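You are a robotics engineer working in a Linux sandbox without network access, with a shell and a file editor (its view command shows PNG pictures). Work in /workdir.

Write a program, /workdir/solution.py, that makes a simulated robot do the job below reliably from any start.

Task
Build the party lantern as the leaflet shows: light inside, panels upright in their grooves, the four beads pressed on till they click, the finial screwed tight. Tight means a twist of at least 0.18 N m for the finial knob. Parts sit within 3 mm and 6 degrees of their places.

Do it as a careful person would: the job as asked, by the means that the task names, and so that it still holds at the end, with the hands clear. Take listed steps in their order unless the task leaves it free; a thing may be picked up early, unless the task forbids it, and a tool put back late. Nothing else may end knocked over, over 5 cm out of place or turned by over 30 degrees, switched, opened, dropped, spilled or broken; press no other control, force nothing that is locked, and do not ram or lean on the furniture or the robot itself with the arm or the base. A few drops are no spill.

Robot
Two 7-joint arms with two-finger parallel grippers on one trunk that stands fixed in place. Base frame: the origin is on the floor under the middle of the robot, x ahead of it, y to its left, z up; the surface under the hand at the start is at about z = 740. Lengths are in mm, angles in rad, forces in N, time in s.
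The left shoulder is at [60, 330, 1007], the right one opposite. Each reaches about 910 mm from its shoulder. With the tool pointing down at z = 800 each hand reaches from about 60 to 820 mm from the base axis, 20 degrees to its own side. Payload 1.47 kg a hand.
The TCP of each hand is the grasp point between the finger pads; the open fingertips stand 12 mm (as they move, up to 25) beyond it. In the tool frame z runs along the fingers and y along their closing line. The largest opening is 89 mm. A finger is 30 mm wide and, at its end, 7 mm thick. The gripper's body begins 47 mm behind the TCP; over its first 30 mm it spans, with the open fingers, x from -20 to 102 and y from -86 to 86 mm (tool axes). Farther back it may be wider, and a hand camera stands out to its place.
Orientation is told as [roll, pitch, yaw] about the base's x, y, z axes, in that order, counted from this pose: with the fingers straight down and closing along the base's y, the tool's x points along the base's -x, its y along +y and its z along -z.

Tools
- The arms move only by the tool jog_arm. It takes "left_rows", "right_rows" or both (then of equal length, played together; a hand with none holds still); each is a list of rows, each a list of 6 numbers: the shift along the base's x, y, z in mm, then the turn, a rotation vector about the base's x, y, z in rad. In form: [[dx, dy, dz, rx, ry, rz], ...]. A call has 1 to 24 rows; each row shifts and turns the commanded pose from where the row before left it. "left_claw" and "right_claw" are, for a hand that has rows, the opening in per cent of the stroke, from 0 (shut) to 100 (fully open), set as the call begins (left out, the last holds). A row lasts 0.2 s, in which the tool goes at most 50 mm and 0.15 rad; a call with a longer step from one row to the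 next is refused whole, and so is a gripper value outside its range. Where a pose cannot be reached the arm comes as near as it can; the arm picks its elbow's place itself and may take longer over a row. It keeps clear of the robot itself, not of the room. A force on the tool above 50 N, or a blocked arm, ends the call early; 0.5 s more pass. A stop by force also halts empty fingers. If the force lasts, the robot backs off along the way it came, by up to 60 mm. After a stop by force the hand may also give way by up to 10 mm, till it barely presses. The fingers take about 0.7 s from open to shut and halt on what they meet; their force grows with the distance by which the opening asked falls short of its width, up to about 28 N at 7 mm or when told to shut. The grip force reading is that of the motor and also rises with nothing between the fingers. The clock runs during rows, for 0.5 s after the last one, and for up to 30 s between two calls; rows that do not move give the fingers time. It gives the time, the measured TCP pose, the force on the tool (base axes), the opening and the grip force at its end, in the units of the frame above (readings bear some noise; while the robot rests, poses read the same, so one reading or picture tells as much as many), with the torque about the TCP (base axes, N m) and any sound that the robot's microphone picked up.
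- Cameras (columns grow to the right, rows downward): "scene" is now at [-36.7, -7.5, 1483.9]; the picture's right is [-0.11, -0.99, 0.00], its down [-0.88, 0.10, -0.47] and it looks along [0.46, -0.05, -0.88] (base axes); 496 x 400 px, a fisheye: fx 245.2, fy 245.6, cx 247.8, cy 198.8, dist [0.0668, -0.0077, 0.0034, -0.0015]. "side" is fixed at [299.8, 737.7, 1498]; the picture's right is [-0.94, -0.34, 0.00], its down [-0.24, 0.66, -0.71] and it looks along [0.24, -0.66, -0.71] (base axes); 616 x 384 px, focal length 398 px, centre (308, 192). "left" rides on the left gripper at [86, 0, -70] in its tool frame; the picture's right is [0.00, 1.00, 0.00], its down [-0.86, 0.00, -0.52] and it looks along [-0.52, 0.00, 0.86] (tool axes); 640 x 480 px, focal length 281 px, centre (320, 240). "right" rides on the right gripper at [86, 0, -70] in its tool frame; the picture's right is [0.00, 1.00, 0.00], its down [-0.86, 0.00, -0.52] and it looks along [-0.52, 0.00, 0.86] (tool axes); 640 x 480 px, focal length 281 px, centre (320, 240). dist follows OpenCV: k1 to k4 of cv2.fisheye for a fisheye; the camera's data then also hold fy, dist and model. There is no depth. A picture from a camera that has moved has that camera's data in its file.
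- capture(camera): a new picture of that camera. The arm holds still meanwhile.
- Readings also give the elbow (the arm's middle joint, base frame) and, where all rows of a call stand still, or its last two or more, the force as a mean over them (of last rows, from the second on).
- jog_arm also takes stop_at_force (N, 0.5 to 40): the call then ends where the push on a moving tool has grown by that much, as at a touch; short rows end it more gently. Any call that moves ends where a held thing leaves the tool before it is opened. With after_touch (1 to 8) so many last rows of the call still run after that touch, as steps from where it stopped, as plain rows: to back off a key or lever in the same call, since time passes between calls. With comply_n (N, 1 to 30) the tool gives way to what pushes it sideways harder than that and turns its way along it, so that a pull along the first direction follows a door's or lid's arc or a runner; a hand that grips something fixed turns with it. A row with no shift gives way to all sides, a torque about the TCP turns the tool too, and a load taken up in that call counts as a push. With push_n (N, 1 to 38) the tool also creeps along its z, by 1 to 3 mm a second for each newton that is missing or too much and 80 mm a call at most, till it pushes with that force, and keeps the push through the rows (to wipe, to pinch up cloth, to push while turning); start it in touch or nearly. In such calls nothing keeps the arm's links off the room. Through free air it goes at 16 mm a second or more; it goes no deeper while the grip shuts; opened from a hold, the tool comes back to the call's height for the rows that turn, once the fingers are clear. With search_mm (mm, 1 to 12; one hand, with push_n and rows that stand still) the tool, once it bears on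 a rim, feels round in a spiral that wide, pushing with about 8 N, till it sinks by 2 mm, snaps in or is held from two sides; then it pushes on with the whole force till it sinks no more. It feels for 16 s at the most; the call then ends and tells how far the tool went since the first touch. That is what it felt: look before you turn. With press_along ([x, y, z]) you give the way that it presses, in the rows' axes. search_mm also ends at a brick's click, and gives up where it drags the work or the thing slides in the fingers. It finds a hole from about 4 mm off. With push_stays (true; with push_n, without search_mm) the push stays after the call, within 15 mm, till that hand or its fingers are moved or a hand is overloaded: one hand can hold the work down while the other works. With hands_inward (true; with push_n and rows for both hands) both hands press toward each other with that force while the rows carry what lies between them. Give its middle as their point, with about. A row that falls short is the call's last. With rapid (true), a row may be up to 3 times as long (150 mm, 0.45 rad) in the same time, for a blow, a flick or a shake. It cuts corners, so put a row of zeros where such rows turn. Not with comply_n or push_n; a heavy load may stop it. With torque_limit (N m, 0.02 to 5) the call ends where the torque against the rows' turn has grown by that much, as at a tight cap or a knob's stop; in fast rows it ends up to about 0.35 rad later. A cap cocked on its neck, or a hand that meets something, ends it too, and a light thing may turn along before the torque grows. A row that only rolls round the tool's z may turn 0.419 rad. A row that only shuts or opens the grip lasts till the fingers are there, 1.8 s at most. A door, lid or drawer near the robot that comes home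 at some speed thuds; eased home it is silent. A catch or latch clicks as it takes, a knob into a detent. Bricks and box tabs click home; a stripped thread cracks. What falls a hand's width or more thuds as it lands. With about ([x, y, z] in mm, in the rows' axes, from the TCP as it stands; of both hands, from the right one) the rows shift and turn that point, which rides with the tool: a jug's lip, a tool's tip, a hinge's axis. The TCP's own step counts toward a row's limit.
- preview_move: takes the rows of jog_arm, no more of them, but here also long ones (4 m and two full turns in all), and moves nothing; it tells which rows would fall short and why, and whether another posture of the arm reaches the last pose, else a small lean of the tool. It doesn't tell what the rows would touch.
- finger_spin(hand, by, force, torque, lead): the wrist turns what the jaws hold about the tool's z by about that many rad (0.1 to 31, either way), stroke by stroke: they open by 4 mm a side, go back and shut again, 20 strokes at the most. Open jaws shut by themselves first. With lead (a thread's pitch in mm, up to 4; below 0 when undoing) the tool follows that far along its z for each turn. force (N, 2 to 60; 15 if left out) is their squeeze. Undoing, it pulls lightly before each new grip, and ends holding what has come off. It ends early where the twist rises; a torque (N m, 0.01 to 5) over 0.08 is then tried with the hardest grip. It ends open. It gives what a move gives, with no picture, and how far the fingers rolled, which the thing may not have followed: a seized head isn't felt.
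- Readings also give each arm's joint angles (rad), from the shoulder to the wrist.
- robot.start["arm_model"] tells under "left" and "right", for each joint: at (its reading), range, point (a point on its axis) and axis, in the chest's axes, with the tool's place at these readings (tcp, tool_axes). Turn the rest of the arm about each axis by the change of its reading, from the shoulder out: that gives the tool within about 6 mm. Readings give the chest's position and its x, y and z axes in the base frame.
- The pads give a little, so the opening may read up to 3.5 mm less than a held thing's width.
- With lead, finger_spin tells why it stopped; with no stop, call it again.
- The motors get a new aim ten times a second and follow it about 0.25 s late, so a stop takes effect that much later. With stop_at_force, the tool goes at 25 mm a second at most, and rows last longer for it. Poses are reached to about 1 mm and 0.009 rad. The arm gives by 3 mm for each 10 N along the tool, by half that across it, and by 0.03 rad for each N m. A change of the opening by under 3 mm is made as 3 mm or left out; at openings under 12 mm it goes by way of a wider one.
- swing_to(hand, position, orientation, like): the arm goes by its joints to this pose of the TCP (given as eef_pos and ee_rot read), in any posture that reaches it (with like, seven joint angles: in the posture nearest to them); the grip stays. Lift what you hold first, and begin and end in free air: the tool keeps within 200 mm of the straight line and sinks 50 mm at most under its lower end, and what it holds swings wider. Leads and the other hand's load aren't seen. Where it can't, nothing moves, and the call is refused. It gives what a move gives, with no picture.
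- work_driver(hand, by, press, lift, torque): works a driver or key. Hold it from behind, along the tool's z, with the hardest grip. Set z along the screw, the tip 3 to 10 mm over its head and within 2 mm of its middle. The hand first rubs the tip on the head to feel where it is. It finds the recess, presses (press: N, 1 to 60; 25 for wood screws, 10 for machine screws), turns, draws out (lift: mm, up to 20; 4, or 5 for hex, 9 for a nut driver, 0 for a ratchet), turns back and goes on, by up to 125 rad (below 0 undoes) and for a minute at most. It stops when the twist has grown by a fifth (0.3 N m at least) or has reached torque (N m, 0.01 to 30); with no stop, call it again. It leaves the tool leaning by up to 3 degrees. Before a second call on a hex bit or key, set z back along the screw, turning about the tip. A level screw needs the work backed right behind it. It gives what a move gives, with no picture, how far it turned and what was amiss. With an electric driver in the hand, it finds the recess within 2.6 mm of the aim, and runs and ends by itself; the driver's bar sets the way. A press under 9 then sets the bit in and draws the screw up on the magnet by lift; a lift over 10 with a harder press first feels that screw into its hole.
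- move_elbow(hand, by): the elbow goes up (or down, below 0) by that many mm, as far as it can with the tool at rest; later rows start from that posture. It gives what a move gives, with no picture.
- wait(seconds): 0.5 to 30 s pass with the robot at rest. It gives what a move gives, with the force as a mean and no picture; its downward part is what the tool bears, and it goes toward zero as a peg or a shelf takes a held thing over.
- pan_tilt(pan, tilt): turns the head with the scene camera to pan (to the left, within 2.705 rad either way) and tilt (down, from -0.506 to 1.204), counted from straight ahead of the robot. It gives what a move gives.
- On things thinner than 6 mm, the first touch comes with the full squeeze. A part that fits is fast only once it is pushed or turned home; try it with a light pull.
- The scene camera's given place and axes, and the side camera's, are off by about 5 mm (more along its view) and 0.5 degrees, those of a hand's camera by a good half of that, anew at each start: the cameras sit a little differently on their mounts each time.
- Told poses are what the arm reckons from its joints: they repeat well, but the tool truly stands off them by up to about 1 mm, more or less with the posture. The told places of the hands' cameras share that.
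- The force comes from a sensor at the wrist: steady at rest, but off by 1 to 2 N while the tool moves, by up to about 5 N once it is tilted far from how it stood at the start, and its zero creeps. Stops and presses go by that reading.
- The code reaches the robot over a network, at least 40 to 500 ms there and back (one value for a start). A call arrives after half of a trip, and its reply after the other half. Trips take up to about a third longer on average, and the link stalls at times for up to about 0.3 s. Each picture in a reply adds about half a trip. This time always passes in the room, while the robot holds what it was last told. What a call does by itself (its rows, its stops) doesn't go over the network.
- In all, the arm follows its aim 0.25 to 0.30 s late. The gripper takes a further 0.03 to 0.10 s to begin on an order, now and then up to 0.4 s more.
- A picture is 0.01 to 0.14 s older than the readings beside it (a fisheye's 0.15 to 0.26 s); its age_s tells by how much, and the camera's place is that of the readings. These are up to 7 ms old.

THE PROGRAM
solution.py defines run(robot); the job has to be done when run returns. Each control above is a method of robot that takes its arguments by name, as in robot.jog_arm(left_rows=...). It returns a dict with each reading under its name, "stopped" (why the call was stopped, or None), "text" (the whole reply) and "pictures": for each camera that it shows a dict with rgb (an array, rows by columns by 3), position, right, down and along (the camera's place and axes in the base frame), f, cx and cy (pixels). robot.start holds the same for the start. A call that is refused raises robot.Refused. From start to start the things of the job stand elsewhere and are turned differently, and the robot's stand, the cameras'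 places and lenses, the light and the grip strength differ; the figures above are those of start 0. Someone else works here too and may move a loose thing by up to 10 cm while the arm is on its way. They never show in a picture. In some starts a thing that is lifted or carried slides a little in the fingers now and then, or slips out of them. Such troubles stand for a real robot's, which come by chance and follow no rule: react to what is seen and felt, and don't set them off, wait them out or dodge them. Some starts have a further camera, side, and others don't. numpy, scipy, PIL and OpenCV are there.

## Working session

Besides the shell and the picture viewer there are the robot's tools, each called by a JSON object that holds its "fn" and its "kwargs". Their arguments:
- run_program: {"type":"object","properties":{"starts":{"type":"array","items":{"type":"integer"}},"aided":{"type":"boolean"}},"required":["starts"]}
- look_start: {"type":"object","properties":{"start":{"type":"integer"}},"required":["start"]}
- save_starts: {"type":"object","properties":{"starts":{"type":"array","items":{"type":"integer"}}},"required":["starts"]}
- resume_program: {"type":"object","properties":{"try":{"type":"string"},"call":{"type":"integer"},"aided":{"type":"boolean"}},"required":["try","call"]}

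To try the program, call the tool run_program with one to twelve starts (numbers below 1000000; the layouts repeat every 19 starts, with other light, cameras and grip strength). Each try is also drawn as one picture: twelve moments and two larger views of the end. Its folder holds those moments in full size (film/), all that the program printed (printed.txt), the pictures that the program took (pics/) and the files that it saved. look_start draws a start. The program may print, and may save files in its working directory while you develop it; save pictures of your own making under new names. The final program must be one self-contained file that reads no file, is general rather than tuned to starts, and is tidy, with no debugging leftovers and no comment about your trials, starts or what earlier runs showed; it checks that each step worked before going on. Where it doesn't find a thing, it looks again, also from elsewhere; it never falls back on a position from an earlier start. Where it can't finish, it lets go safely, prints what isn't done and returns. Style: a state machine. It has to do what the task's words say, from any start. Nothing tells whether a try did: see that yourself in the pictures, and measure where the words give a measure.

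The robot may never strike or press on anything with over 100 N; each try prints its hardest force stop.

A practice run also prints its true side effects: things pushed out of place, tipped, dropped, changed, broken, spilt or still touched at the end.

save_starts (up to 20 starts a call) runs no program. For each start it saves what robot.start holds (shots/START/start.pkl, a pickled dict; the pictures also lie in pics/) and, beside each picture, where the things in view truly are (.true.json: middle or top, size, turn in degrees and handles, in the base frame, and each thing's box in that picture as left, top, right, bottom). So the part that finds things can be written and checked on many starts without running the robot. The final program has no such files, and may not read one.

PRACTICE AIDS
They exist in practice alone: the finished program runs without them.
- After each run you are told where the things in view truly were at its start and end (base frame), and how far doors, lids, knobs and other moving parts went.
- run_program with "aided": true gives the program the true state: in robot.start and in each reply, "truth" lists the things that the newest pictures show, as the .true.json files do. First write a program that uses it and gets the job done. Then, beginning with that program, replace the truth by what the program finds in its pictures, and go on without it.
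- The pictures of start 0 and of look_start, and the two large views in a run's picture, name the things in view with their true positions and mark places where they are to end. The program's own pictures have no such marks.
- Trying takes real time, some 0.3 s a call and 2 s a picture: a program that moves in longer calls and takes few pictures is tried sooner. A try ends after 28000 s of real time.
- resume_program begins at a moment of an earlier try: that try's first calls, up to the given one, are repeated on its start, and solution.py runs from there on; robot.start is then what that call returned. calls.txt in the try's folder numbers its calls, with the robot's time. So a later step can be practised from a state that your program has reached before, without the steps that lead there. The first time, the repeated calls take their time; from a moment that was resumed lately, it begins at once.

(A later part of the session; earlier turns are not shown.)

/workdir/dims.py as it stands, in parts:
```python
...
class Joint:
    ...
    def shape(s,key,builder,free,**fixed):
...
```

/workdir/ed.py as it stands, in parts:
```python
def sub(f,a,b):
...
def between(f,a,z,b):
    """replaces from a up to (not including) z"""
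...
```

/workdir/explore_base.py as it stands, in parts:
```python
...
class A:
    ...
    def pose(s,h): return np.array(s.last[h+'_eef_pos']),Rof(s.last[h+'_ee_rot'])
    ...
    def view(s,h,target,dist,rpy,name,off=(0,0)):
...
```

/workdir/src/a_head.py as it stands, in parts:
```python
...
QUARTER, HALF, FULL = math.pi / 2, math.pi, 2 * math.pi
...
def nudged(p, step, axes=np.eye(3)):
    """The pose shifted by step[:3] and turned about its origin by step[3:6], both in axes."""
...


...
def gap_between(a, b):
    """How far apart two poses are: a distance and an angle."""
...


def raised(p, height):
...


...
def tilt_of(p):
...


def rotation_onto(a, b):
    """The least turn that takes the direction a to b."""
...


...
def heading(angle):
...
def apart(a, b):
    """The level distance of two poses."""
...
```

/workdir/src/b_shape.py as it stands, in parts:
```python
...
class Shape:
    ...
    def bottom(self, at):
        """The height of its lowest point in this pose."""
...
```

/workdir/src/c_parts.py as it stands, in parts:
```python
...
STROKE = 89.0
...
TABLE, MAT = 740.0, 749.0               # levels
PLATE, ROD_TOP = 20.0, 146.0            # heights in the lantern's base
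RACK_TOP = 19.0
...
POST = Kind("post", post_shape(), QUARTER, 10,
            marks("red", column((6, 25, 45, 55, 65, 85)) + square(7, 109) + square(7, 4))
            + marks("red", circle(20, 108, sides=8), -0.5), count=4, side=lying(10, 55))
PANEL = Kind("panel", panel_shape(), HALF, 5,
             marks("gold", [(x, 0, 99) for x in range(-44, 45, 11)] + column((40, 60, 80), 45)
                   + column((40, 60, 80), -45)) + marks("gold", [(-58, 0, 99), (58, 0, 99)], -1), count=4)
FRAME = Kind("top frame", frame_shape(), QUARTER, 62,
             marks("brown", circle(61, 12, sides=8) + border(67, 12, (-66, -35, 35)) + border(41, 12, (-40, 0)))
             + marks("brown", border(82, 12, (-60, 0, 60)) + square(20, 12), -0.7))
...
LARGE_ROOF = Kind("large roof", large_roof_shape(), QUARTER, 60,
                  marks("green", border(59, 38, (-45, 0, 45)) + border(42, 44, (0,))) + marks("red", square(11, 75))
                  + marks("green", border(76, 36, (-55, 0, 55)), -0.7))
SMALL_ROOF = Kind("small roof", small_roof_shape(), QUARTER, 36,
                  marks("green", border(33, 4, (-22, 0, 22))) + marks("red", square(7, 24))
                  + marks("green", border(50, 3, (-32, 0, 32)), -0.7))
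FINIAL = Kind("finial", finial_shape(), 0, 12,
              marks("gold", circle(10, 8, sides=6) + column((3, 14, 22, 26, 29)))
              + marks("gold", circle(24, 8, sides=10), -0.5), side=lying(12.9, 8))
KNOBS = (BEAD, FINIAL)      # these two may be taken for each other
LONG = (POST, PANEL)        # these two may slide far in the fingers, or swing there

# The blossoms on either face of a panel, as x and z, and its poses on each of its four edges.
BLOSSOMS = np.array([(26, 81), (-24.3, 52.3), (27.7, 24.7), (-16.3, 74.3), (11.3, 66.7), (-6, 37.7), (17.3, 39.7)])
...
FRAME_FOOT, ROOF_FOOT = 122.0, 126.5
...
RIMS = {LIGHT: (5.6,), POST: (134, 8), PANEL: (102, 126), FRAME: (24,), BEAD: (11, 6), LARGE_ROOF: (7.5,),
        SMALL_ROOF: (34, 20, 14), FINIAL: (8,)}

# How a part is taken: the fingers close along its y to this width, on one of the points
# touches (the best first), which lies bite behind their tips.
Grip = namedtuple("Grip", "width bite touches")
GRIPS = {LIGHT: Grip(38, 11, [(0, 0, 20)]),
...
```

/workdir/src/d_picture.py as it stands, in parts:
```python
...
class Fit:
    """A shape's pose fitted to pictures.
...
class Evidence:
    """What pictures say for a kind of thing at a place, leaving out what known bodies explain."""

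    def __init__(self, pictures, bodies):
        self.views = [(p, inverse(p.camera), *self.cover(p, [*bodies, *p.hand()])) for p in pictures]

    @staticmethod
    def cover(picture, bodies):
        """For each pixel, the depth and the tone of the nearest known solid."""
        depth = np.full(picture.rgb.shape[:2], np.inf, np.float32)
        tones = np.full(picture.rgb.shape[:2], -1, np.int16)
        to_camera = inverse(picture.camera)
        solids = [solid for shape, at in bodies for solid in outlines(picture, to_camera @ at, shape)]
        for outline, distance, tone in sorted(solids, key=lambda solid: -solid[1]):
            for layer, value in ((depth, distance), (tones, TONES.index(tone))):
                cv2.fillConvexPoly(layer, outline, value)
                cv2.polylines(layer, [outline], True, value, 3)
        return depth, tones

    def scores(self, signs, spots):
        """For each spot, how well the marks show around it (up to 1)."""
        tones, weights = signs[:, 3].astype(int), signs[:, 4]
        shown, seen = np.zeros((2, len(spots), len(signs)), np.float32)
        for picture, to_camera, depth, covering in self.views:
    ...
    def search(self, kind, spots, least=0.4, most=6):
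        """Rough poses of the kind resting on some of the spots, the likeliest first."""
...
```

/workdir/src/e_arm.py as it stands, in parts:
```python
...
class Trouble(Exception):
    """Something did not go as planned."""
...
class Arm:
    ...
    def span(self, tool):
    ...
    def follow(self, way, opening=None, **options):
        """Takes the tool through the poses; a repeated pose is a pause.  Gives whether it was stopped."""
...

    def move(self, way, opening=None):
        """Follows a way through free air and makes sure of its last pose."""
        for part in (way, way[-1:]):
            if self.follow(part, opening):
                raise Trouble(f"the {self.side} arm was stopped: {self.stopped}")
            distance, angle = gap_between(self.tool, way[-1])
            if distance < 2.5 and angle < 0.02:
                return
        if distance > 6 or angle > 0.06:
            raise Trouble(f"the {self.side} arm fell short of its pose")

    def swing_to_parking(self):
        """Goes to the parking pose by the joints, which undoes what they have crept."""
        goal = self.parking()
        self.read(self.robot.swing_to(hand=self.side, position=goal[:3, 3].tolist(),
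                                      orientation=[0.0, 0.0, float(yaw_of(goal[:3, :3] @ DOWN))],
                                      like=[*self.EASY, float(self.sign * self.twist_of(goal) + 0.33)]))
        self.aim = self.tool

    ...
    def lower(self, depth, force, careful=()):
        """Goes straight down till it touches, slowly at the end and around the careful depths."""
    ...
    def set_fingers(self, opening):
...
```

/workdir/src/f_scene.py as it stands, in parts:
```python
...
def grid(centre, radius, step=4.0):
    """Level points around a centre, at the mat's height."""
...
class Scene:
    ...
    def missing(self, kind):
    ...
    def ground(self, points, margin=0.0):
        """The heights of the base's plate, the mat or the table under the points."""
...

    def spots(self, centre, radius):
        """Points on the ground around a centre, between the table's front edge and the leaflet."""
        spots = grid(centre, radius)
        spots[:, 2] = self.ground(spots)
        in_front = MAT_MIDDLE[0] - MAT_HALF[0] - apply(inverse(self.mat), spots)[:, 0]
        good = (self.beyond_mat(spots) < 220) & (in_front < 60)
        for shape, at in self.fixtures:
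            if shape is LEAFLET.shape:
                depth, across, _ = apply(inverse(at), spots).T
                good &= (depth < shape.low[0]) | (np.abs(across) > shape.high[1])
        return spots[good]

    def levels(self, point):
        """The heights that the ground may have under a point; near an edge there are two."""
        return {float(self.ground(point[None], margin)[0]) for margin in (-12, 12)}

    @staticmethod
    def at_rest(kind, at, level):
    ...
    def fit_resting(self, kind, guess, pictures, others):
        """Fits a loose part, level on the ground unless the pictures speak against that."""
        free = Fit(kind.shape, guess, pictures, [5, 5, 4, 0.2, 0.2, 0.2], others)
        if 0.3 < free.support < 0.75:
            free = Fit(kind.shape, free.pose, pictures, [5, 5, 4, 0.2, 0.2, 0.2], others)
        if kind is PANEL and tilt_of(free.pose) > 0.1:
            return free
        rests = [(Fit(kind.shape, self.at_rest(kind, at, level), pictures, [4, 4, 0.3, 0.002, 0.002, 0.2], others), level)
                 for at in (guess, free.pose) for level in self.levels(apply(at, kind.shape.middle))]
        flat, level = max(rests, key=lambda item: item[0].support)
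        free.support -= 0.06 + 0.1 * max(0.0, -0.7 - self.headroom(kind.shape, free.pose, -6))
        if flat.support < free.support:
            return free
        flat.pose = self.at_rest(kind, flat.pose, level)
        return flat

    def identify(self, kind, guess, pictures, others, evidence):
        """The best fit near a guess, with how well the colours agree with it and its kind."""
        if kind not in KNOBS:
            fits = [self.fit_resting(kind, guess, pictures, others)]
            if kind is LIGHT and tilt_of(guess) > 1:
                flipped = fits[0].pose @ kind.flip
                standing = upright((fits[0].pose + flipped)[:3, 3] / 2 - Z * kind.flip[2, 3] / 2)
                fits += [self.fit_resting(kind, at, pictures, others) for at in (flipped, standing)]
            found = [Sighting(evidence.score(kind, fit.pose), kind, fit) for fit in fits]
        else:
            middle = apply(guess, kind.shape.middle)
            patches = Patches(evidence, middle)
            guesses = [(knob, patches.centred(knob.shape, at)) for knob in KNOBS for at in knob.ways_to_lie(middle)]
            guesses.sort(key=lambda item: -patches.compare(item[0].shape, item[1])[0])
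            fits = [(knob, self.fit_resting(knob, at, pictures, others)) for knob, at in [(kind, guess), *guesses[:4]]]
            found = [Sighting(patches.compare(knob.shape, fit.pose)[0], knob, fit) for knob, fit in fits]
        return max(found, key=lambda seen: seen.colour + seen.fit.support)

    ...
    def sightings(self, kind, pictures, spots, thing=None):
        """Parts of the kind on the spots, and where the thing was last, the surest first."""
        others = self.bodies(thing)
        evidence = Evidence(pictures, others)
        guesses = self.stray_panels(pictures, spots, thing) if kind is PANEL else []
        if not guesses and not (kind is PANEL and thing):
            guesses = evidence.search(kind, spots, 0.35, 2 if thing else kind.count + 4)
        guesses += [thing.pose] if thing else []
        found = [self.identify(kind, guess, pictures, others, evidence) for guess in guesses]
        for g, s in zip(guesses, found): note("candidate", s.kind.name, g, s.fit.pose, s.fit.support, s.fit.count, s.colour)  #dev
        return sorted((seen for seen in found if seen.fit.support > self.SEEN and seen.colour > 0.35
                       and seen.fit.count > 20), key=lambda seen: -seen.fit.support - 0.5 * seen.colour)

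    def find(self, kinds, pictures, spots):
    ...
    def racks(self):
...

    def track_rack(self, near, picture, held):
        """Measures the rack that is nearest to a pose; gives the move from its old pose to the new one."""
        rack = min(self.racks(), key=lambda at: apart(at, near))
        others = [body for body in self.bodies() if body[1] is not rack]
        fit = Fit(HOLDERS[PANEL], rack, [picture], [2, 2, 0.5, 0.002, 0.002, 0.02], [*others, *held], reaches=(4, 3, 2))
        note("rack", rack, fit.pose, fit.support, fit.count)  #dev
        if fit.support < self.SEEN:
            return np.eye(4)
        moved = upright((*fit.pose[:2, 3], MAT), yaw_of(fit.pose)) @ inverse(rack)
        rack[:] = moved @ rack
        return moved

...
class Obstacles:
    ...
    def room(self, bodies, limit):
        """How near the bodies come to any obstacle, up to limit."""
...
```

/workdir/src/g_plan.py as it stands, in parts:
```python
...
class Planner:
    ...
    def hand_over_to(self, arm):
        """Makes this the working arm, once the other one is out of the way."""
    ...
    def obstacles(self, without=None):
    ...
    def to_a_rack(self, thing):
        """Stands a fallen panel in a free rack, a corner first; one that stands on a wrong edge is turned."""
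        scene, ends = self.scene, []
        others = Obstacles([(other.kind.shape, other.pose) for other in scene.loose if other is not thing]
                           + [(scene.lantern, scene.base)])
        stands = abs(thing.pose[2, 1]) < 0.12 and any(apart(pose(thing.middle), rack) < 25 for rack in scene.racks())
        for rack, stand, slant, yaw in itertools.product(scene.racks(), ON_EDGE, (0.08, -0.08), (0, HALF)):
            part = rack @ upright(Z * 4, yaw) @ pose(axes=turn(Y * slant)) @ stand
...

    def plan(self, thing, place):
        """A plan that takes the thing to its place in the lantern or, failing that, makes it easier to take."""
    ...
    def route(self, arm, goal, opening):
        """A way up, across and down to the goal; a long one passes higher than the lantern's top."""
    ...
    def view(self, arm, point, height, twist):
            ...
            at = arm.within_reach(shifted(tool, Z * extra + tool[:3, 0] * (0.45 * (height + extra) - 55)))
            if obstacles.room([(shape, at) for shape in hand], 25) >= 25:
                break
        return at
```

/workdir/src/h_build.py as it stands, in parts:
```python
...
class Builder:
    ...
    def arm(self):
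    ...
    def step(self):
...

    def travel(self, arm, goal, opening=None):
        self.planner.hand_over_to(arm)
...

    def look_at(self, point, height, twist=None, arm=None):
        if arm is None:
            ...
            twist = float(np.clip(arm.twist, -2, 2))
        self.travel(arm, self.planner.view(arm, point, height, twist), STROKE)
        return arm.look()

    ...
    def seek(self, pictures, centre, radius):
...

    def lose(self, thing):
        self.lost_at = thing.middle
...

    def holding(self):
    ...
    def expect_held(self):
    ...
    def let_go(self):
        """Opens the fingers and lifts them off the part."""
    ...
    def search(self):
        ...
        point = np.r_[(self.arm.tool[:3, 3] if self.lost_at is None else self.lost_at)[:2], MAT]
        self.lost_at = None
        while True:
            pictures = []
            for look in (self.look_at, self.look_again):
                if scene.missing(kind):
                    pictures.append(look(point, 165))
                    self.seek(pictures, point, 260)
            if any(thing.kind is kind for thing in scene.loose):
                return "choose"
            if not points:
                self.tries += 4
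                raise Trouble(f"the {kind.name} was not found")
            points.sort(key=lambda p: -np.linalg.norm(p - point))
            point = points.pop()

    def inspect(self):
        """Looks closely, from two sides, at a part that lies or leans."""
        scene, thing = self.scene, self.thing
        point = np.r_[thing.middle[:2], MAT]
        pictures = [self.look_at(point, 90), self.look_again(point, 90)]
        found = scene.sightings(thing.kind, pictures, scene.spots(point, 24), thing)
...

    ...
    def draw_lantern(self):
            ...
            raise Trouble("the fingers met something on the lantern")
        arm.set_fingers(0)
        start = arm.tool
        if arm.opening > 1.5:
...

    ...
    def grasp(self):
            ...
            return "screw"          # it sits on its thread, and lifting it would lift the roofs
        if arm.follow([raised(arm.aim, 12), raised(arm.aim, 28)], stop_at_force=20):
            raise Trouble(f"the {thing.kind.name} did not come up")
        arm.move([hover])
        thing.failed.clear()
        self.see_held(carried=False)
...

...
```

```bash
cd /workdir; sed -n 385,470p runs/019_start60/log.txt | sed 's/TEXT.*//; s/ j7 [-0-9.,]*//; s/jog_arm //' | cut -c1-190 | grep -v "^[0-9]* capture" | head -75
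```

```text
183 left_rows=[-0 0.857 0 0 -0 -0]x1 -> t320.3 [398.4 31.4 997.1] [-0.007 -0.168 -3.1] F[-0.1 0.1 0.4] T[-0.01 -0.03 0.02] o3.6 
184 left_rows=[-0.645 -0.643 0 0 -0 -0]x1 -> t321.1 [398.3 31.3 997.1] [-0.007 -0.168 -3.1] F[0 0.2 0.4] T[-0.04 -0.02 0.03] o3.6 
     settled [-0.545 -0.543 0.484 2.7 -2.3 0.314]
== enter call 184 clock 321 real 1708 cpu 78 panel 11 tries 2
185 left_rows=[0 0 -24.0 0 0 0]x24 stop_at_force=3 -> t326.5 [397.5 30.5 973.6] [-0.007 -0.168 -3.1] F[-0.3 0.2 0.1] T[-0.03 -0.06 0.03] o3.6 
186 left_rows=[0 0 -24.0 0 0 0]x24 stop_at_force=3 -> t329.6 [398.4 30.5 963.6] [-0.007 -0.166 -3.1] F[0.7 0.1 -0.2] T[-0.01 -0.12 0.03] o3.6 STOP stopped in row 12 (left hand): the force on
     crept [0 0] 100.00 [0.7 0.1 -0.2] [-0.01 -0.12 0.03]
187 left_rows=[0 0 -24.0 0 0 0]x24 stop_at_force=3 -> t330.9 [398.1 30.8 963.9] [-0.005 -0.162 -3.1] F[0.5 0.1 0.2] T[0 -0.11 0.02] o3.6 STOP stopped in row 3 (left hand): the force on the t
     crept [0 0] 100.27 [0.5 0.1 0.2] [0 -0.11 0.02]
188 left_rows=[-1.3 -0.057 4.0 0 0 0]x3 -> t332.1 [395.9 30.8 967.4] [-0.007 -0.171 -3.1] F[-0.1 0.1 0.3] T[0 -0.03 0.03] o3.6 
189 left_rows=[0 0 -24.0 0 0 0]x24 stop_at_force=3 -> t333.7 [397.1 30.7 966.3] [-0.007 -0.171 -3.1] F[0.7 0.3 0.8] T[-0.03 -0.03 0.03] o3.6 STOP stopped in row 5 (left hand): the force on t
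     crept [1.3 0] 102.74 [0.7 0.3 0.8] [-0.03 -0.03 0.03]
190 left_rows=[0 0 -24.0 0 0 0]x24 stop_at_force=3 -> t335.0 [396.8 30.9 966.5] [-0.009 -0.169 -3.1] F[0.8 -0.4 0.5] T[0.1 -0.08 0.01] o3.6 STOP stopped in row 3 (left hand): the force on th
     crept [1.3 0] 102.93 [0.8 -0.4 0.5] [0.1 -0.08 0.01]
191 left_rows=[2.6 0.114 4.0 0 0 0]x3 -> t336.2 [398.7 30.5 970.2] [-0.007 -0.171 -3.1] F[-0.2 -0.2 -0.1] T[0.03 -0.03 0.01] o3.6 
192 left_rows=[0 0 -24.0 0 0 0]x24 stop_at_force=3 -> t341.6 [399.0 30.6 946.7] [-0.007 -0.171 -3.1] F[0 -0.1 -0.1] T[-0.02 -0.1 0.04] o3.6 
193 left_rows=[0 0 -7.0 0 0 0]x7 stop_at_force=3 -> t343.5 [399.0 31.0 943.2] [-0.007 -0.171 -3.1] F[0 0 0.7] T[-0.01 -0.02 0.03] o3.6 STOP stopped in row 7 (left hand): the force on the too
     crept [-1.3 0] 79.64 [0 0 0.7] [-0.01 -0.02 0.03]
194 left_rows=[0 0 -4.0 0 0 0]x4 stop_at_force=3 -> t344.9 [399.1 31.0 943.2] [-0.007 -0.173 -3.1] F[-0.3 -0.3 0.6] T[0.04 -0.01 0.02] o3.6 STOP stopped in row 4 (left hand): the force on th
     crept [-1.3 0] 79.66 [-0.3 -0.3 0.6] [0.04 -0.01 0.02]
195 left_rows=[-1.3 -0.956 4.0 0 0 0]x3 -> t346.1 [398.4 29.8 947.6] [-0.009 -0.166 -3.1] F[2.4 0.5 0.7] T[0.04 -0.15 -0.01] o3.6 
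196 left_rows=[0 0 -8.0 0 0 0]x8 stop_at_force=3 -> t348.1 [398.5 29.8 943.7] [-0.009 -0.169 -3.1] F[1.3 -0.1 0] T[0.06 -0.08 0.01] o3.6 STOP stopped in row 7 (left hand): the force on the t
     crept [0 0.9] 80.13 [1.3 -0.1 0] [0.06 -0.08 0.01]
197 left_rows=[0 0 -4.0 0 0 0]x4 stop_at_force=3 -> t349.4 [398.6 30.0 943.6] [-0.007 -0.169 -3.1] F[1.0 -0.1 0.3] T[0 -0.05 0.02] o3.6 STOP stopped in row 3 (left hand): the force on the to
     crept [0 0.9] 80.02 [1.0 -0.1 0.3] [0 -0.05 0.02]
198 left_rows=[-0.079 1.8 4.0 0 0 0]x3 -> t350.6 [397.3 31.4 947.7] [-0.005 -0.166 -3.1] F[1.9 -0.6 -0.5] T[-0.08 -0.17 0.07] o3.6 
199 left_rows=[0 0 -8.0 0 0 0]x8 stop_at_force=3 -> t352.7 [397.7 31.1 943.4] [-0.007 -0.171 -3.1] F[-0.2 -0.2 0.9] T[0.06 -0.02 0.01] o3.6 STOP stopped in row 7 (left hand): the force on th
     crept [0 -0.9] 79.84 [-0.2 -0.2 0.9] [0.06 -0.02 0.01]
200 left_rows=[0 0 -4.0 0 0 0]x4 stop_at_force=3 -> t354.0 [397.7 31.2 943.4] [-0.007 -0.171 -3.1] F[0.3 -0.2 0.6] T[0.02 -0.02 0.02] o3.6 STOP stopped in row 4 (left hand): the force on the
     crept [0 -0.9] 79.84 [0.3 -0.2 0.6] [0.02 -0.02 0.02]
201 left_rows=[-2.5 -1.0 4.0 0 0 0]x3 -> t355.2 [395.9 30.8 948.1] [-0.008 -0.166 -3.1] F[2.6 0.5 0.8] T[0.06 -0.19 -0.01] o3.6 
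202 left_rows=[0 0 -9.0 0 0 0]x9 stop_at_force=3 -> t357.1 [396.0 30.7 943.5] [-0.007 -0.169 -3.1] F[0.8 0.3 0.4] T[-0.04 -0.16 0.03] o3.6 STOP stopped in row 7 (left hand): the force on the
     crept [2.5 0] 79.92 [0.8 0.3 0.4] [-0.04 -0.16 0.03]
203 left_rows=[0 0 -4.0 0 0 0]x4 stop_at_force=3 -> t358.3 [395.8 30.8 943.7] [-0.007 -0.166 -3.1] F[2.4 -0.2 0.4] T[-0.01 -0.22 0.04] o3.6 STOP stopped in row 3 (left hand): the force on th
     crept [2.5 0] 80.10 [2.4 -0.2 0.4] [-0.01 -0.22 0.04]
204 left_rows=[5.0 0.22 4.0 0 0 0]x3 -> t359.5 [398.0 30.1 947.6] [-0.007 -0.18 -3.1] F[-2.9 -1.0 0.6] T[-0.05 0.2 -0.01] o3.6 
205 left_rows=[0 0 -8.0 0 0 0]x8 stop_at_force=3 -> t361.3 [398.8 30.3 943.6] [-0.01 -0.183 -3.1] F[-3.1 0.5 1.4] T[0.05 0.13 0.04] o3.6 STOP stopped in row 6 (left hand): the force on the t
     crept [-2.5 0] 80.15 [-3.1 0.5 1.4] [0.05 0.13 0.04]
206 left_rows=[0 0 -4.0 0 0 0]x4 stop_at_force=3 -> t362.8 [398.6 30.4 942.4] [-0.009 -0.182 -3.1] F[-3.2 0.7 1.3] T[0.04 0.15 0.03] o3.6 STOP stopped in row 4 (left hand): the force on the 
     crept [-2.5 0] 78.94 [-3.2 0.7 1.3] [0.04 0.15 0.03]
207 left_rows=[-6.5 -0.286 4.0 0 0 0]x3 -> t364.0 [395.6 30.4 947.2] [-0.004 -0.164 -3.1] F[2.6 -0.3 0] T[0 -0.23 0.03] o3.6 
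208 left_rows=[0 0 -8.0 0 0 0]x8 stop_at_force=3 -> t365.8 [395.1 30.4 943.9] [-0.002 -0.162 -3.1] F[2.3 -0.3 0.5] T[-0.02 -0.12 0.04] o3.6 STOP stopped in row 6 (left hand): the force on th
     crept [4.0 0] 80.27 [2.3 -0.3 0.5] [-0.02 -0.12 0.04]
209 left_rows=[0 0 -5.0 0 0 0]x5 stop_at_force=3 -> t367.2 [394.4 30.5 943.9] [-0.002 -0.161 -3.1] F[2.5 -0.6 0.4] T[-0.06 -0.19 0.06] o3.6 STOP stopped in row 4 (left hand): the force on th
     crept [4.0 0] 80.26 [2.5 -0.6 0.4] [-0.06 -0.19 0.06]
210 left_rows=[8.0 0.352 4.0 0 0 0]x3 -> t368.5 [399.7 30.6 947.8] [-0.005 -0.173 -3.1] F[-3.5 0.3 1.5] T[-0.09 0.14 0.04] o3.6 
211 left_rows=[0 0 -9.0 0 0 0]x9 stop_at_force=3 -> t370.6 [400.2 30.5 942.9] [-0.012 -0.178 -3.1] F[-2.2 0.7 1.1] T[-0.01 0.19 0.03] o3.6 STOP stopped in row 7 (left hand): the force on the
     crept [-4.0 0] 79.41 [-2.2 0.7 1.1] [-0.01 0.19 0.03]
212 left_rows=[0 0 -4.0 0 0 0]x4 stop_at_force=3 -> t371.9 [400.6 30.6 942.8] [-0.01 -0.183 -3.1] F[-2.0 0.4 0.8] T[0 0.14 0.05] o3.6 STOP stopped in row 3 (left hand): the force on the tool
     crept [-4.0 0] 79.35 [-2.0 0.4 0.8] [0 0.14 0.05]
     TROUBLE the panel does not find its grooves
== recover call 212 clock 372 real 2192 cpu 78 panel 11 tries 3
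213 left_rows=[0 0 54.6 0 0 0]x2 stop_at_force=15 -> t374.6 [401.6 30.8 997.9] [-0.005 -0.169 -3.1] F[0 0.2 -0.1] T[-0.03 -0.02 0.02] o3.6 
== carry call 213 clock 375 real 2211 cpu 78 panel 11 tries 3
214 left_rows=[-3.1 -0.095 35.2 0 -0.017 0.005]x4 -> t376.1 [398.5 30.3 1032.2] [-0.011 -0.154 -3.1] F[-0.2 0 -0.2] T[0 -0.02 0.02] o3.6 
215 left_rows=[0 0 -35.0 0 0 0]x1 stop_at_force=6 -> t378.1 [397.9 30.4 997.6] [-0.011 -0.154 -3.1] F[-0.1 -0.1 -0.1] T[0.02 -0.03 0.01] o3.6 
== line_up call 215 clock 378 real 2222 cpu 79 panel 11 tries 3
     held (7.4,0.2,95.8 y0.2 t9.3) 0.79 0.29 213
     lantern (391.5,-17.9,749.0 y2.3 t0.5) 0.55 1003
     error [-1.4 4.7 1.3 -0.86 7.2 -6.4]
217 left_rows=[-0.7 4.6 -0.061 0 0.007 -0.006]x1 -> t379.6 [397.7 35.6 997.6] [-0.01 -0.154 -3.1] F[-0.1 0.1 0.1] T[-0.01 -0.04 0.02] o3.6 
218 left_rows=[-0.68 -0.612 -0.058 0 0.008 -0]x1 -> t380.4 [396.2 34.5 997.7] [-0.012 -0.161 -3.1] F[-0.1 -0.3 0.1] T[0.04 -0.04 0.02] o3.6 
219 left_rows=[0.745 0 -0 0 0 0]x1 -> t381.2 [397.2 34.3 997.4] [-0.012 -0.162 -3.1] F[0 -0.1 -0.2] T[0.01 -0.01 0.02] o3.6 
     settled [-0.16 0.53 1.3 -1.8 -0.21 1.6]
     held (7.2,0.2,95.5 y0.3 t9.1) 0.73 0.27 215
     slid (-3.5,-0.2,92.4 y0.2 t3.5) 0.81 0.59 227
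     lantern (390.8,-16.9,748.4 y3.1 t0.1) 0.78 1047
     error [9.0 2.1 -4.6 -1.9 -102.0 15.8]
221 left_rows=[-0.286 2.4 -3.2 -0 -0.102 0.016]x1 -> t383.0 [397.5 37.4 993.9] [-0.002 -0.07 -3.1] F[0 -0.4 -0.2] T[0.06 -0.01 0.01] o3.6 
222 left_rows=[-0.839 0 0.079 -0 -0.009 0]x1 -> t383.8 [396.1 37.5 994.6] [0 -0.059 -3.1] F[0 0.1 -0.2] T[0 0 0] o3.6 
223 left_rows=[0.595 0 0 0 0 0]x1 -> t384.6 [397.6 37.0 994.5] [0 -0.061 -3.1] F[0 0 -0.3] T[0.01 -0.01 0.01] o3.6 
224 left_rows=[-0.721 0.686 0 0 0 0]x1 -> t385.4 [396.4 37.3 994.3] [0 -0.059 -3.1] F[-0.4 0 -0.2] T[0.01 -0.06 0.01] o3.6 
     settled [0.295 0.375 -0.016 5.6 2.0 -1.5]
     held (-3.5,-0.3,91.8 y0.2 t3.6) 0.79 0.55 229
     lantern (391.0,-17.2,748.1 y3.1 t0.1) 0.82 946
```

```bash
cd /workdir; sed -n 700,735p runs/019_start63/log.txt | sed 's/TEXT.*//; s/ j7 [-0-9.,]*//; s/jog_arm //' | cut -c1-190 | grep -v "^[0-9]* capture"; sed -n 8,22p runs/019_start60/log.txt | sed 's/TEXT.*//; s/ j7 [-0-9.,]*//; s/jog_arm //' | cut -c1-190 | grep -v "^[0-9]* capture"
```

```text
340 left_rows=[-23.3 330.1 251.0 -0 -0 1.2]x18 -> t640.4 [301.8 498.9 1090.2] [-0.018 -0.009 -2.9] F[0.3 0.2 0] T[-0.03 0.05 0] o88.4 
341 swing_to hand=left position=[300.0, 500.0, 1090.0] orientation=[0.0, 0.0, -2.8777489870095034] like=[0.05, -0.72, -0.44, 2.23, -0.28, 1.58, -0.022453270815781023] -> t641.4 [300.5 499.9 
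342 preview_move right_rows=[25.9 656.9 -277.3 -0.22 -0.161 2.9]x9 -> every row is in reach
343 preview_move right_rows=[303.9 394.8 -273.4 1.2 0.339 1.2]x18 -> every row is in reach
     plan bead right 8.35 lean 80.00 0.90 (325.3,157.6,768.0 y-0.2 t10.0) (603.3,-104.5,776.9 y-120.0 t53.1) ok
== approach call 343 clock 641 real 3482 cpu 103 bead 4 tries 0
344 right_rows=[18.3 465.3 0 -0.137 -0.114 2.4]x24 right_claw=35.96 -> t647.4 [317.8 -34.1 1090.4] [0.062 -0.101 -0.579] F[-0.6 0.1 -0.8] T[-0.05 -0.11 0] o32.4 
345 right_rows=[7.5 191.6 -277.3 -0.083 -0.05 0.567]x14 right_claw=35.96 -> t651.1 [325.9 157.2 812.8] [0 -0.175 -0.003] F[-0.3 0.8 -0.8] T[-0.13 -0.06 -0.03] o32.4 
     track bead (341.2,157.8,749.0 y-179.8 t90.0) 0.82 60 moved 0.97
== grasp call 346 clock 651 real 3510 cpu 103 bead 4 tries 1
347 right_rows=[-0.933 0.167 0 0 0 0.007]x1 -> t652.5 [324.6 158.4 813.2] [0.002 -0.175 0.005] F[-0.4 1.0 -1.0] T[-0.16 -0.08 -0.03] o32.4 
348 right_rows=[0 0 -45.0 0 0 0]x4 stop_at_force=6 -> t655.6 [325.1 158.5 770.5] [0.002 -0.175 0.005] F[-0.6 0.9 -0.3] T[-0.12 -0.11 -0.02] o32.4 STOP stopped in row 4 (right hand): the forc
     TROUBLE the fingers met something beside the bead
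== recover call 348 clock 656 real 3531 cpu 103 bead 4 tries 2
349 right_rows=[0 0 0 0 0 0]x1 right_claw=36.40 -> t656.5 [325.1 158.5 770.5] [0.002 -0.175 0.005] F[-0.7 0.7 -0.6] T[-0.11 -0.12 -0.01] o32.4 
350 right_rows=[0 0 70.0 0 0 0]x2 -> t657.7 [324.8 157.9 840.0] [0.002 -0.173 0.005] F[-0.6 0.8 -1.3] T[-0.13 -0.12 -0.02] o32.4 
== choose call 350 clock 658 real 3556 cpu 103 bead 4 tries 2
== inspect call 350 clock 658 real 3556 cpu 103 bead 4 tries 2
351 right_rows=[-19.4 -523.3 249.4 0.109 0.141 -1.3]x24 -> t663.2 [306.0 -365.9 1090.4] [0.035 -0.007 -1.3] F[-0.6 0.7 -0.7] T[-0.11 -0.08 -0.01] o32.4 
352 right_rows=[-5.0 -135.7 0 0.009 0.036 -0.473]x6 -> t665.2 [300.7 -502.0 1089.6] [0 0.005 -1.8] F[-0.4 0.8 -0.9] T[-0.13 -0.06 0] o32.4 
353 swing_to hand=right position=[300.0, -500.0, 1090.0] orientation=[0.0, 0.0, -1.7578895909858645] like=[0.05, -0.72, -0.44, 2.23, -0.28, 1.58, -1.67] -> t666.4 [300.3 -499.8 1090.1] [0 0.
354 left_rows=[22.4 -331.1 -251.3 0.001 -0.004 -1.2]x17 left_claw=100.00 -> t670.5 [322.3 168.6 839.0] [0.003 -0.002 2.2] F[0 0.4 0.3] T[-0.07 0 0.01] o88.4 
356 left_rows=[-2.7 -20.5 -0 0 -0 1.6]x14 left_claw=100.00 -> t674.5 [320.3 148.4 838.3] [0.002 -0.004 -2.5] F[-0.1 0.5 -0.1] T[-0.07 -0.02 0.01] o88.4 
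     candidate bead (334.8,157.8,740.0 y0.0 t0.0) (342.0,157.4,749.0 y179.1 t90.0) 0.90 110 0.92
     candidate bead (341.2,157.8,749.0 y-179.8 t90.0) (342.0,157.4,749.0 y179.1 t90.0) 0.90 112 0.92
     inspected bead (342.0,157.4,749.0 y179.1 t90.0) 0.90 0.92 headroom 0.00
== choose call 357 clock 674 real 3615 cpu 106 bead 4 tries 2
358 left_rows=[-19.4 351.1 251.0 0 0 1.2]x18 -> t688.1 [300.3 499.9 1089.1] [0 0 -1.3] F[-0.2 0.1 -0.1] T[-0.02 -0.04 0] o88.4 
359 swing_to hand=left position=[300.0, 500.0, 1090.0] orientation=[0.0, 0.0, -1.2593300875812752] like=[0.05, -0.72, -0.44, 2.23, -0.28, 1.58, 1.595965628612447] -> t689.4 [300.3 500.4 1089
360 preview_move right_rows=[25.1 658.4 -278.3 -0.003 -0.002 1.5]x9 -> every row is in reach
361 preview_move right_rows=[258.3 344.7 -273.4 1.1 0.675 0.436]x18 -> every row is in reach
     plan bead right 9.81 lean 90.00 0.90 (324.7,159.1,767.0 y-12.3 t0.0) (557.9,-154.6,776.8 y-90.0 t63.1) ok
== approach call 361 clock 689 real 3671 cpu 113 bead 4 tries 2
     find lantern (440.0,15.7,750.7 y0.0 t0.2) 0.94 (443.6,19.2,745.8 y-3.7 t0.5) 0.35 (468.8,-193.5,736.0 y-9.4 t1.0) 0.33 (435.7,19.8,749.3 y4.9 t1.5) 0.20
== measure call 4 clock 9 real 19 cpu 2 light 17 tries 0
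5 left_rows=[-46.8 20.9 -31.0 0 0 0.053]x4 left_claw=100.00 -> t10.9 [411.0 -2.5 944.3] [0 0 0.55] F[-0.1 -0.1 -0.1] T[0.02 -0.01 0] o88.8 
7 left_rows=[45.9 -10.3 0 0 0 1.6]x14 left_claw=100.00 -> t14.4 [456.6 -13.2 944.2] [-0.002 0.002 2.2] F[-0.6 0.3 0.2] T[-0.05 -0.09 0] o88.8 
9 left_rows=[6.9 48.7 0 0 0 1.7]x15 left_claw=100.00 -> t18.2 [464.0 36.6 943.6] [0.002 0.001 -2.4] F[-0.2 0 -0.2] T[0.01 -0.03 0] o88.8 
     find lantern (389.0,-22.1,752.1 y2.0 t0.4) 0.80 (371.9,-17.5,742.3 y15.5 t1.3) 0.31 (388.3,-22.7,750.9 y2.0 t0.8) 0.81 (385.8,-26.2,749.5 y-2.7 t0.8) 0.32
     calibrated left (394.0,-22.7,747.9 y2.1 t0.1) 0.06 [2.0 2.2 2.9 -4.6 5.8 -1.3]
     TROUBLE the views of the base don't agree
== recover call 10 clock 18 real 46 cpu 4 light 17 tries 1
11 left_rows=[0 0 56.0 0 0 0]x2 -> t20.6 [463.2 36.6 999.6] [0.002 0.001 -2.4] F[-0.4 -0.4 -0.1] T[0.07 -0.07 0] o88.8 
== choose call 11 clock 21 real 50 cpu 4 light 17 tries 1
== measure call 11 clock 21 real 50 cpu 4 light 17 tries 1
```

```bash
cd /workdir; grep -h -A60 "FORCED DROP panel" runs/022_start*/log.txt | grep -E "FORCED|inspected|LOST" | cut -c1-110 | awk '/FORCED/{n=0} n++<2' | head -50; grep -c . /dev/null; grep -l "panel" runs/011_start10/log.txt
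```

```text
     FORCED DROP panel 0.81 (486.2,76.1,919.3 y126.6 t0.1)
     FORCED DROP panel 0.82 (414.8,124.4,919.4 y158.5 t0.4)
     inspected panel (441.1,151.7,749.8 y143.9 t61.1) 0.94 0.90 headroom -1.34
     FORCED DROP panel 0.10 (477.3,335.8,918.9 y-89.9 t0.2)
     FORCED DROP panel 0.41 (424.0,283.5,917.2 y109.7 t0.3)
     inspected panel (537.8,336.2,748.3 y89.9 t3.8) 0.76 0.84 headroom -0.87
     FORCED DROP panel 0.44 (370.6,231.0,919.3 y-158.2 t0.5)
     inspected panel (411.8,263.9,759.0 y161.8 t77.6) 0.66 0.88 headroom -2.54
     FORCED DROP panel 0.09 (360.5,327.6,853.5 y-89.6 t4.0)
     inspected panel (348.7,327.3,768.9 y90.2 t105.6) 0.97 0.93 headroom -0.20
     FORCED DROP panel 0.10 (482.0,300.8,918.6 y-90.7 t0.3)
     FORCED DROP panel 1.00 (434.8,71.1,919.1 y-179.7 t0.2)
     inspected panel (289.3,295.5,751.5 y87.0 t90.6) 0.96 0.93 headroom -0.07
     FORCED DROP panel 0.46 (546.3,199.0,918.3 y-142.0 t0.1)
     FORCED DROP panel 0.98 (460.9,49.6,919.1 y-151.7 t0.1)
     FORCED DROP panel 0.90 (430.5,6.0,919.3 y131.2 t0.2)
     inspected panel (548.7,-309.6,755.4 y-1.9 t82.3) 0.95 0.93 headroom 4.22
     FORCED DROP panel 0.85 (486.8,13.4,919.5 y-175.0 t0.2)
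     inspected panel (528.7,22.6,813.5 y75.6 t90.0) 0.96 0.80 headroom 0.09
     FORCED DROP panel 0.42 (488.6,142.2,918.6 y-149.7 t0.3)
     FORCED DROP panel 0.52 (394.9,146.7,918.2 y121.9 t0.0)
     FORCED DROP panel 0.69 (375.4,92.4,918.5 y86.3 t1.8)
     inspected panel (497.3,116.4,750.1 y7.0 t74.6) 0.91 0.72 headroom -0.98
     FORCED DROP panel 0.11 (491.7,242.2,850.8 y90.2 t3.3)
     FORCED DROP panel 0.58 (595.9,181.5,918.4 y174.0 t0.2)
     FORCED DROP panel 0.31 (478.1,319.1,917.0 y96.1 t0.3)
     FORCED DROP panel 0.89 (478.3,75.2,917.0 y87.2 t0.6)
     inspected panel (595.7,339.7,768.4 y88.9 t90.0) 0.99 0.93 headroom 17.35
     FORCED DROP panel 0.11 (415.2,332.1,850.0 y89.6 t1.6)
0
runs/011_start10/log.txt
```

```bash
cd /workdir; for f in runs/022_start*/log.txt; do awk -v f=${f:5:12} '/FORCED DROP panel/{w=1} w&&/inspected panel/{print f,$0; w=0} /LOST/{print f,$0}' $f; done | cut -c1-120; cat t31.py | head -30
```

```text
022_start1/l      inspected panel (441.1,151.7,749.8 y143.9 t61.1) 0.94 0.90 headroom -1.34
022_start1/l      LOST panel
022_start1/l      LOST panel
022_start1/l      LOST panel
022_start1/l      LOST top frame
022_start10/      LOST bead
022_start10/      LOST bead
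022_start11/      LOST bead
022_start11/      LOST small roof
022_start12/      LOST top frame
022_start15/      LOST large roof
022_start2/l      inspected panel (537.8,336.2,748.3 y89.9 t3.8) 0.76 0.84 headroom -0.87
022_start2/l      inspected panel (411.8,263.9,759.0 y161.8 t77.6) 0.66 0.88 headroom -2.54
022_start2/l      inspected panel (348.7,327.3,768.9 y90.2 t105.6) 0.97 0.93 headroom -0.20
022_start2/l      LOST panel
022_start3/l      inspected panel (289.3,295.5,751.5 y87.0 t90.6) 0.96 0.93 headroom -0.07
022_start3/l      LOST panel
022_start3/l      LOST panel
022_start4/l      inspected panel (548.7,-309.6,755.4 y-1.9 t82.3) 0.95 0.93 headroom 4.22
022_start4/l      inspected panel (528.7,22.6,813.5 y75.6 t90.0) 0.96 0.80 headroom 0.09
022_start5/l      inspected panel (402.2,152.5,765.0 y-47.4 t83.3) 0.99 0.82 headroom 5.49
022_start5/l      inspected panel (497.3,116.4,750.1 y7.0 t74.6) 0.91 0.72 headroom -0.98
022_start6/l      inspected panel (594.4,205.7,750.3 y-176.1 t77.3) 0.93 0.91 headroom -1.84
022_start6/l      inspected panel (480.1,318.8,771.8 y-84.0 t90.0) 0.97 0.78 headroom 20.51
022_start6/l      inspected panel (595.7,339.7,768.4 y88.9 t90.0) 0.99 0.93 headroom 17.35
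022_start7/l      LOST large roof
from lib import *
import lib
r=Run('020_start73'); b=r.state(171,'choose'); sc=b.scene; pl=b.planner
th=sc.loose[-1]
print('headroom',sc.headroom(PANEL.shape,th.pose),PANEL.shape.bottom(th.pose), 'truth middle 594,186,765', th.middle)
th.pose=raised(th.pose,float(sys.argv[1]))
width=4; obstacles=pl.obstacles(th)
(fingers, rest), shut = hand_shapes(round(width + GAP)), hand_shapes(round(width))[0]
rows=[]
for hold in pinches():
    for cost,twin in pl.takings(th,True):
        tool=twin@hold.squaring@hold.tool
        if tool[2,2]<-0.4 and fingers.bottom(tool)>TABLE-1 and min(a.strain(tool) for a in b.arms)<99:
            way=[raised(tool, height) @ pose(-Z * away) for away in {0, 16, 32} for height in (0, 15, 35, 70)]
            rows.append((round(float(hold.cost),1),round(math.degrees(math.acos(-tool[2,2]))),apply(inverse(sc.base),tool[:3,3]).round().tolist(),round(sc.headroom(shut,tool,1.5),1),round(sc.headroom(fingers,tool,1.5),1),round(sc.headroom(rest,tool,3),1),round(float(obstacles.room([(fingers,at) for at in way],7)),1),round(float(obstacles.room([(rest,at) for at in way],15)),1),[round(a.strain(tool),1) for a in b.arms]))
print(len(rows))
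rows.sort(key=lambda r:-min(r[3],r[4],r[5]-5,r[6],r[7]-3.4))
for x in rows[:8]: print(x)
```

```bash
cd /workdir; cat > t34.py <<'E'
import glob,re,numpy as np
for f in sorted(glob.glob('runs/0[12][0-9]*/log.txt')):
    if f<'runs/017' or '022_start1/' in f: continue
    last={}
    for l in open(f):
        if l.startswith('=='): st=l.split()[1]
        m=re.search(r' F\[(.*?)\] T\[(.*?)\]',l)
        if m:
            h='left' if re.search('left_rows|hand=left',l) else 'right'; F=np.linalg.norm(np.array(m[1].split(),float))
            if F>last.get(h,0)+4.5 and not re.search('stop_at_force|push_n|finger_spin|claw=0.00',l) and st!='press_home': print(f[5:16],st,l.split()[0],round(last.get(h,0),1),round(F,1))
            last[h]=F
E
python3 t34.py | head -20; cat ed.py
```

```text
017_start36 carry 420 0.8 6.0
022_start15 search 441 1.3 11.1
022_start15 search 442 11.1 19.9
def sub(f,a,b):
    f='/workdir/src/'+f.replace('.py','')+'.py'; s=open(f).read(); assert s.count(a)==1,(f,a,s.count(a)); open(f,'w').write(s.replace(a,b))
def between(f,a,z,b):
    """replaces from a up to (not including) z"""
    f='/workdir/src/'+f.replace('.py','')+'.py'; s=open(f).read(); assert s.count(a)==1,(f,a,s.count(a)); i=s.index(a); j=s.index(z,i+1) if z else len(s); open(f,'w').write(s[:i]+b+s[j:])
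```

```bash
cd /workdir; rm -rf src_v7; cp -r src src_v7; cat > e3.py <<'E'
from ed import *
# parts
sub('c_parts',"LONG = (POST, PANEL)        # these two may slide far in the fingers, or swing there\n",
"LONG = (POST, PANEL)        # these two may slide far in the fingers, or swing there\nBROAD = (FRAME, LARGE_ROOF, SMALL_ROOF)     # these may come to rest askew on other things\n")
sub('c_parts',"        SMALL_ROOF: (34, 20, 14), FINIAL: (8,)}\n",
"""        SMALL_ROOF: (34, 20, 14), FINIAL: (8,)}

# The heights at which a part that falls on the lantern is caught, once these kinds are on.
DECKS = {POST: ROD_TOP, FRAME: FRAME_FOOT + 12, LARGE_ROOF: ROOF_FOOT + 45}
""")
# arm
between('e_arm','    def move(self, way, opening=None):','    def swing_to_parking','''    def move(self, way, opening=None, exact=True):
        """Follows a way through free air and, if it has to be exact, makes sure of its last pose."""
        free = np.linalg.norm(self.force) + 9
        for part in (way, way[-1:]):
            if self.follow(part, opening) or np.linalg.norm(self.force) > free:
                raise Trouble(f"the {self.side} arm was stopped: {self.stopped or 'it touches something'}")
            distance, angle = gap_between(self.tool, way[-1])
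            if distance < 2.5 and angle < 0.02:
                return
        if exact and (distance > 6 or angle > 0.06):
            raise Trouble(f"the {self.side} arm fell short of its pose")

''')
# scene
between('f_scene','    def spots(self, centre, radius):','        spots[:, 2] = self.ground(spots)','''    def deck(self):
        """The height above the mat at which a part that falls on the lantern is caught."""
        return [PLATE, *(DECKS[kind] for kind, _ in self.built if kind in DECKS)][-1]

    def spots(self, centre, radius):
        """Points around a centre: on the lantern, and on the ground from the table's front edge to the leaflet."""
        spots = grid(centre, radius)
        near = np.linalg.norm(spots - self.base[:3, 3], axis=1) < 95
        on_top = spots[near & (self.deck() > PLATE)] + Z * self.deck()
''')
sub('f_scene',"        return spots[good]\n","        return np.vstack([spots[good], on_top])\n")
sub('f_scene','''near an edge there are two."""
''','''near an edge there are two."""
        if point[2] > MAT + FRAME_FOOT:
            return {MAT + self.deck()}
''')
sub('f_scene','''        if kind is PANEL and tilt_of(free.pose) > 0.1:
            return free
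''','''        rack = self.rack_of(free.pose) if kind is PANEL else None
        if rack is not None:        # its slot holds it upright
            across = rack[:3, 1] * np.sign(rack[:3, 1] @ free.pose[:3, 1])
            plumb = kind.shape.nudged(free.pose, np.r_[0, 0, 0, rotation_onto(free.pose[:3, 1], across)])
            free = Fit(kind.shape, plumb, pictures, [5, 3, 4, 0.001, 0.2, 0.01], others, rack[:3, :3])
        if kind is PANEL and tilt_of(free.pose) > 0.1:
            return free
''')
sub('f_scene','''    def identify(self, kind,''','''    @staticmethod
    def fit_askew(kind, guess, pictures, others):
        """The best pose near a level guess for a part that rests on other things, and may lean any way."""
        leans = [np.zeros(3), *(0.25 * heading(k * FULL / 6) for k in range(6))]
        guesses = [kind.shape.nudged(guess, np.r_[0, 0, height, lean]) for lean in leans for height in (-8, 8, 24)]
        fits = [Fit(kind.shape, at, pictures, [10, 10, 10, 0.2, 0.2, 0.2], others, reaches=(16, 12, 8, 5, 3, 2))
                for at in guesses]
        return max(fits, key=lambda fit: fit.support).pose

    def identify(self, kind,''')
sub('f_scene','''        found = [self.identify(kind, guess, pictures, others, evidence) for guess in guesses]
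''','''        found = [self.identify(kind, guess, pictures, others, evidence) for guess in guesses]
        if kind in BROAD and self.built and all(seen.fit.support < 0.7 for seen in found):
            found += [self.identify(kind, self.fit_askew(kind, guess, pictures, others), pictures, others, evidence)
                      for guess in guesses[:3]]
''')
sub('f_scene','for g, s in zip(guesses, found): note','for g, s in zip(guesses * 2, found): note')
sub('f_scene','''    def track_rack(self''','''    def rack_of(self, at):
        """The rack in whose slot a panel in this pose stands, or None."""
        middle = at @ pose(PANEL.shape.middle)
        return next((rack for rack in self.racks() if apart(middle, rack) < 25
                     and abs(at[:3, 1] @ rack[:3, 1]) > 0.98 and PANEL.shape.bottom(at) < MAT + RACK_TOP - 4), None)

    def track_rack(self''')
# plan
sub('g_plan','''        stands = abs(thing.pose[2, 1]) < 0.12 and any(apart(pose(thing.middle), rack) < 25 for rack in scene.racks())
''','''        stands = scene.rack_of(thing.pose) is not None
''')
sub('g_plan',"            if obstacles.room([(shape, at) for shape in hand], 25) >= 25:\n",
"            if arm.span(at) > arm.FOLDED and obstacles.room([(shape, at) for shape in hand], 25) >= 25:\n")
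# builder
between('h_build','    def travel(self, arm, goal','    def look_at(','''    def travel(self, arm, goal, opening=None, exact=True):
        self.planner.hand_over_to(arm)
        arm.move(self.planner.route(arm, goal, max(arm.opening, opening or 0)), opening, exact)

''')
sub('h_build',"self.planner.view(arm, point, height, twist), STROKE)","self.planner.view(arm, point, height, twist), STROKE, exact=False)")
sub('h_build','''    def lose(self, thing):''','''    def scan(self, point):
        """Seeks the missing parts around a point, from two sides if need be."""
        pictures = []
        for look in (self.look_at, self.look_again):
            if self.scene.missing(self.step.kind):
                pictures.append(look(point, 165))
                self.seek(pictures, point, 260)

    def lose(self, thing):''')
between('h_build','''        self.lost_at = None
        while True:''','    def inspect(self):','''        self.lost_at = None
        if scene.deck() > PLATE and apart(pose(point), scene.base) < 160:       # it may be caught on the lantern
            self.scan(scene.base[:3, 3] + Z * scene.deck())
        self.scan(point)
        while not any(thing.kind is kind for thing in scene.loose):
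            if not points:
                self.tries += 4
                raise Trouble(f"the {kind.name} was not found")
            points.sort(key=lambda p: -np.linalg.norm(p - point))
            point = points.pop()
            self.scan(point)
        return "choose"

''')
sub('h_build',"        point = np.r_[thing.middle[:2], MAT]\n","        point = np.r_[thing.middle[:2], max(MAT, thing.middle[2] - 60)]\n")
sub('h_build','''        arm.set_fingers(0)
        if not (self.holding() or plan.hold.back''','''        start, unloaded = arm.aim, arm.force
        arm.set_fingers(0)
        if not (self.holding() or plan.hold.back''')
sub('h_build','''        if arm.follow([raised(arm.aim, 12), raised(arm.aim, 28)], stop_at_force=20):
            raise Trouble(f"the {thing.kind.name} did not come up")
        arm.move([hover])
''','''        for way, options in (([raised(arm.aim, 12), raised(arm.aim, 28)], {"stop_at_force": 12}), ([hover], {})):
            stopped = arm.follow(way, **options)
            self.expect_held()
            if stopped or unloaded[2] - arm.force[2] > 6.5:     # heavier than any part: something hangs on it
                arm.lower(arm.tool[2, 3] - start[2, 3], 25)
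                self.let_go()
                raise Trouble(f"the {thing.kind.name} did not come free")
''')
E
python3 e3.py; sed -n 82,136p src/b_shape.py
```

```text
    def finish(self):
        corners = np.vstack(self.hulls)
        self.corners = corners[ConvexHull(corners).vertices]
        self.low, self.high = corners.min(0), corners.max(0)
        self.middle = (self.low + self.high) / 2
        self.balls = [(h.mean(0), np.linalg.norm(h - h.mean(0), axis=1).max()) for h in self.hulls]
        self.wire = self.wire[np.unique(np.round(self.wire / 2), axis=0, return_index=True)[1]]
        return self

    def bottom(self, at):
        """The height of its lowest point in this pose."""
        return float(apply(at, self.corners)[:, 2].min())

    def hides(self, eye, points):
        """Which of the points lie behind this shape as seen from the eye (own frame)."""
        hidden = np.zeros(len(points), bool)
        rays = points - eye
        squares = (rays * rays).sum(1)
        for planes, (centre, radius) in zip(self.planes, self.balls):
            along = np.clip(rays @ (centre - eye) / squares, 0, 1)
            near = np.linalg.norm(eye + along[:, None] * rays - centre, axis=1) < radius
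            near = np.flatnonzero(near & ~hidden)
            if len(near):
                rate = rays[near] @ planes[:, :3].T
                rate[np.abs(rate) < 1e-9] = 1e-9
                hit = -(planes[:, :3] @ eye + planes[:, 3]) / rate
                enter = np.where(rate < 0, hit, 0).max(1)
                leave = np.where(rate > 0, hit, 1).min(1)
                hidden[near] = enter < leave
        return hidden

    def distance(self, points, limit):
        """How near the points (own frame) come at the least, up to limit; below 0 inside."""
        points = points[((points > self.low - limit) & (points < self.high + limit)).all(1)]
        if not len(points):
            return limit
        return min(limit, min((points @ p[:, :3].T + p[:, 3]).max(1).min() for p in self.planes))


def joined(bodies):
    """One shape made of (shape, pose) pairs."""
    whole = Shape()
    for shape, at in bodies:
        whole.add(shape, at)
    return whole.finish()


def clearance(shape, at, other, there, limit):
    """The room between two shapes, up to limit."""
    to_other = inverse(there) @ at
    corners = apply(to_other, shape.corners)
    if (corners.min(0) > other.high + limit).any() or (corners.max(0) < other.low - limit).any():
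        return limit
    return min(other.distance(apply(to_other, shape.wire), limit),
               shape.distance(apply(inverse(to_other), other.wire), limit))
```

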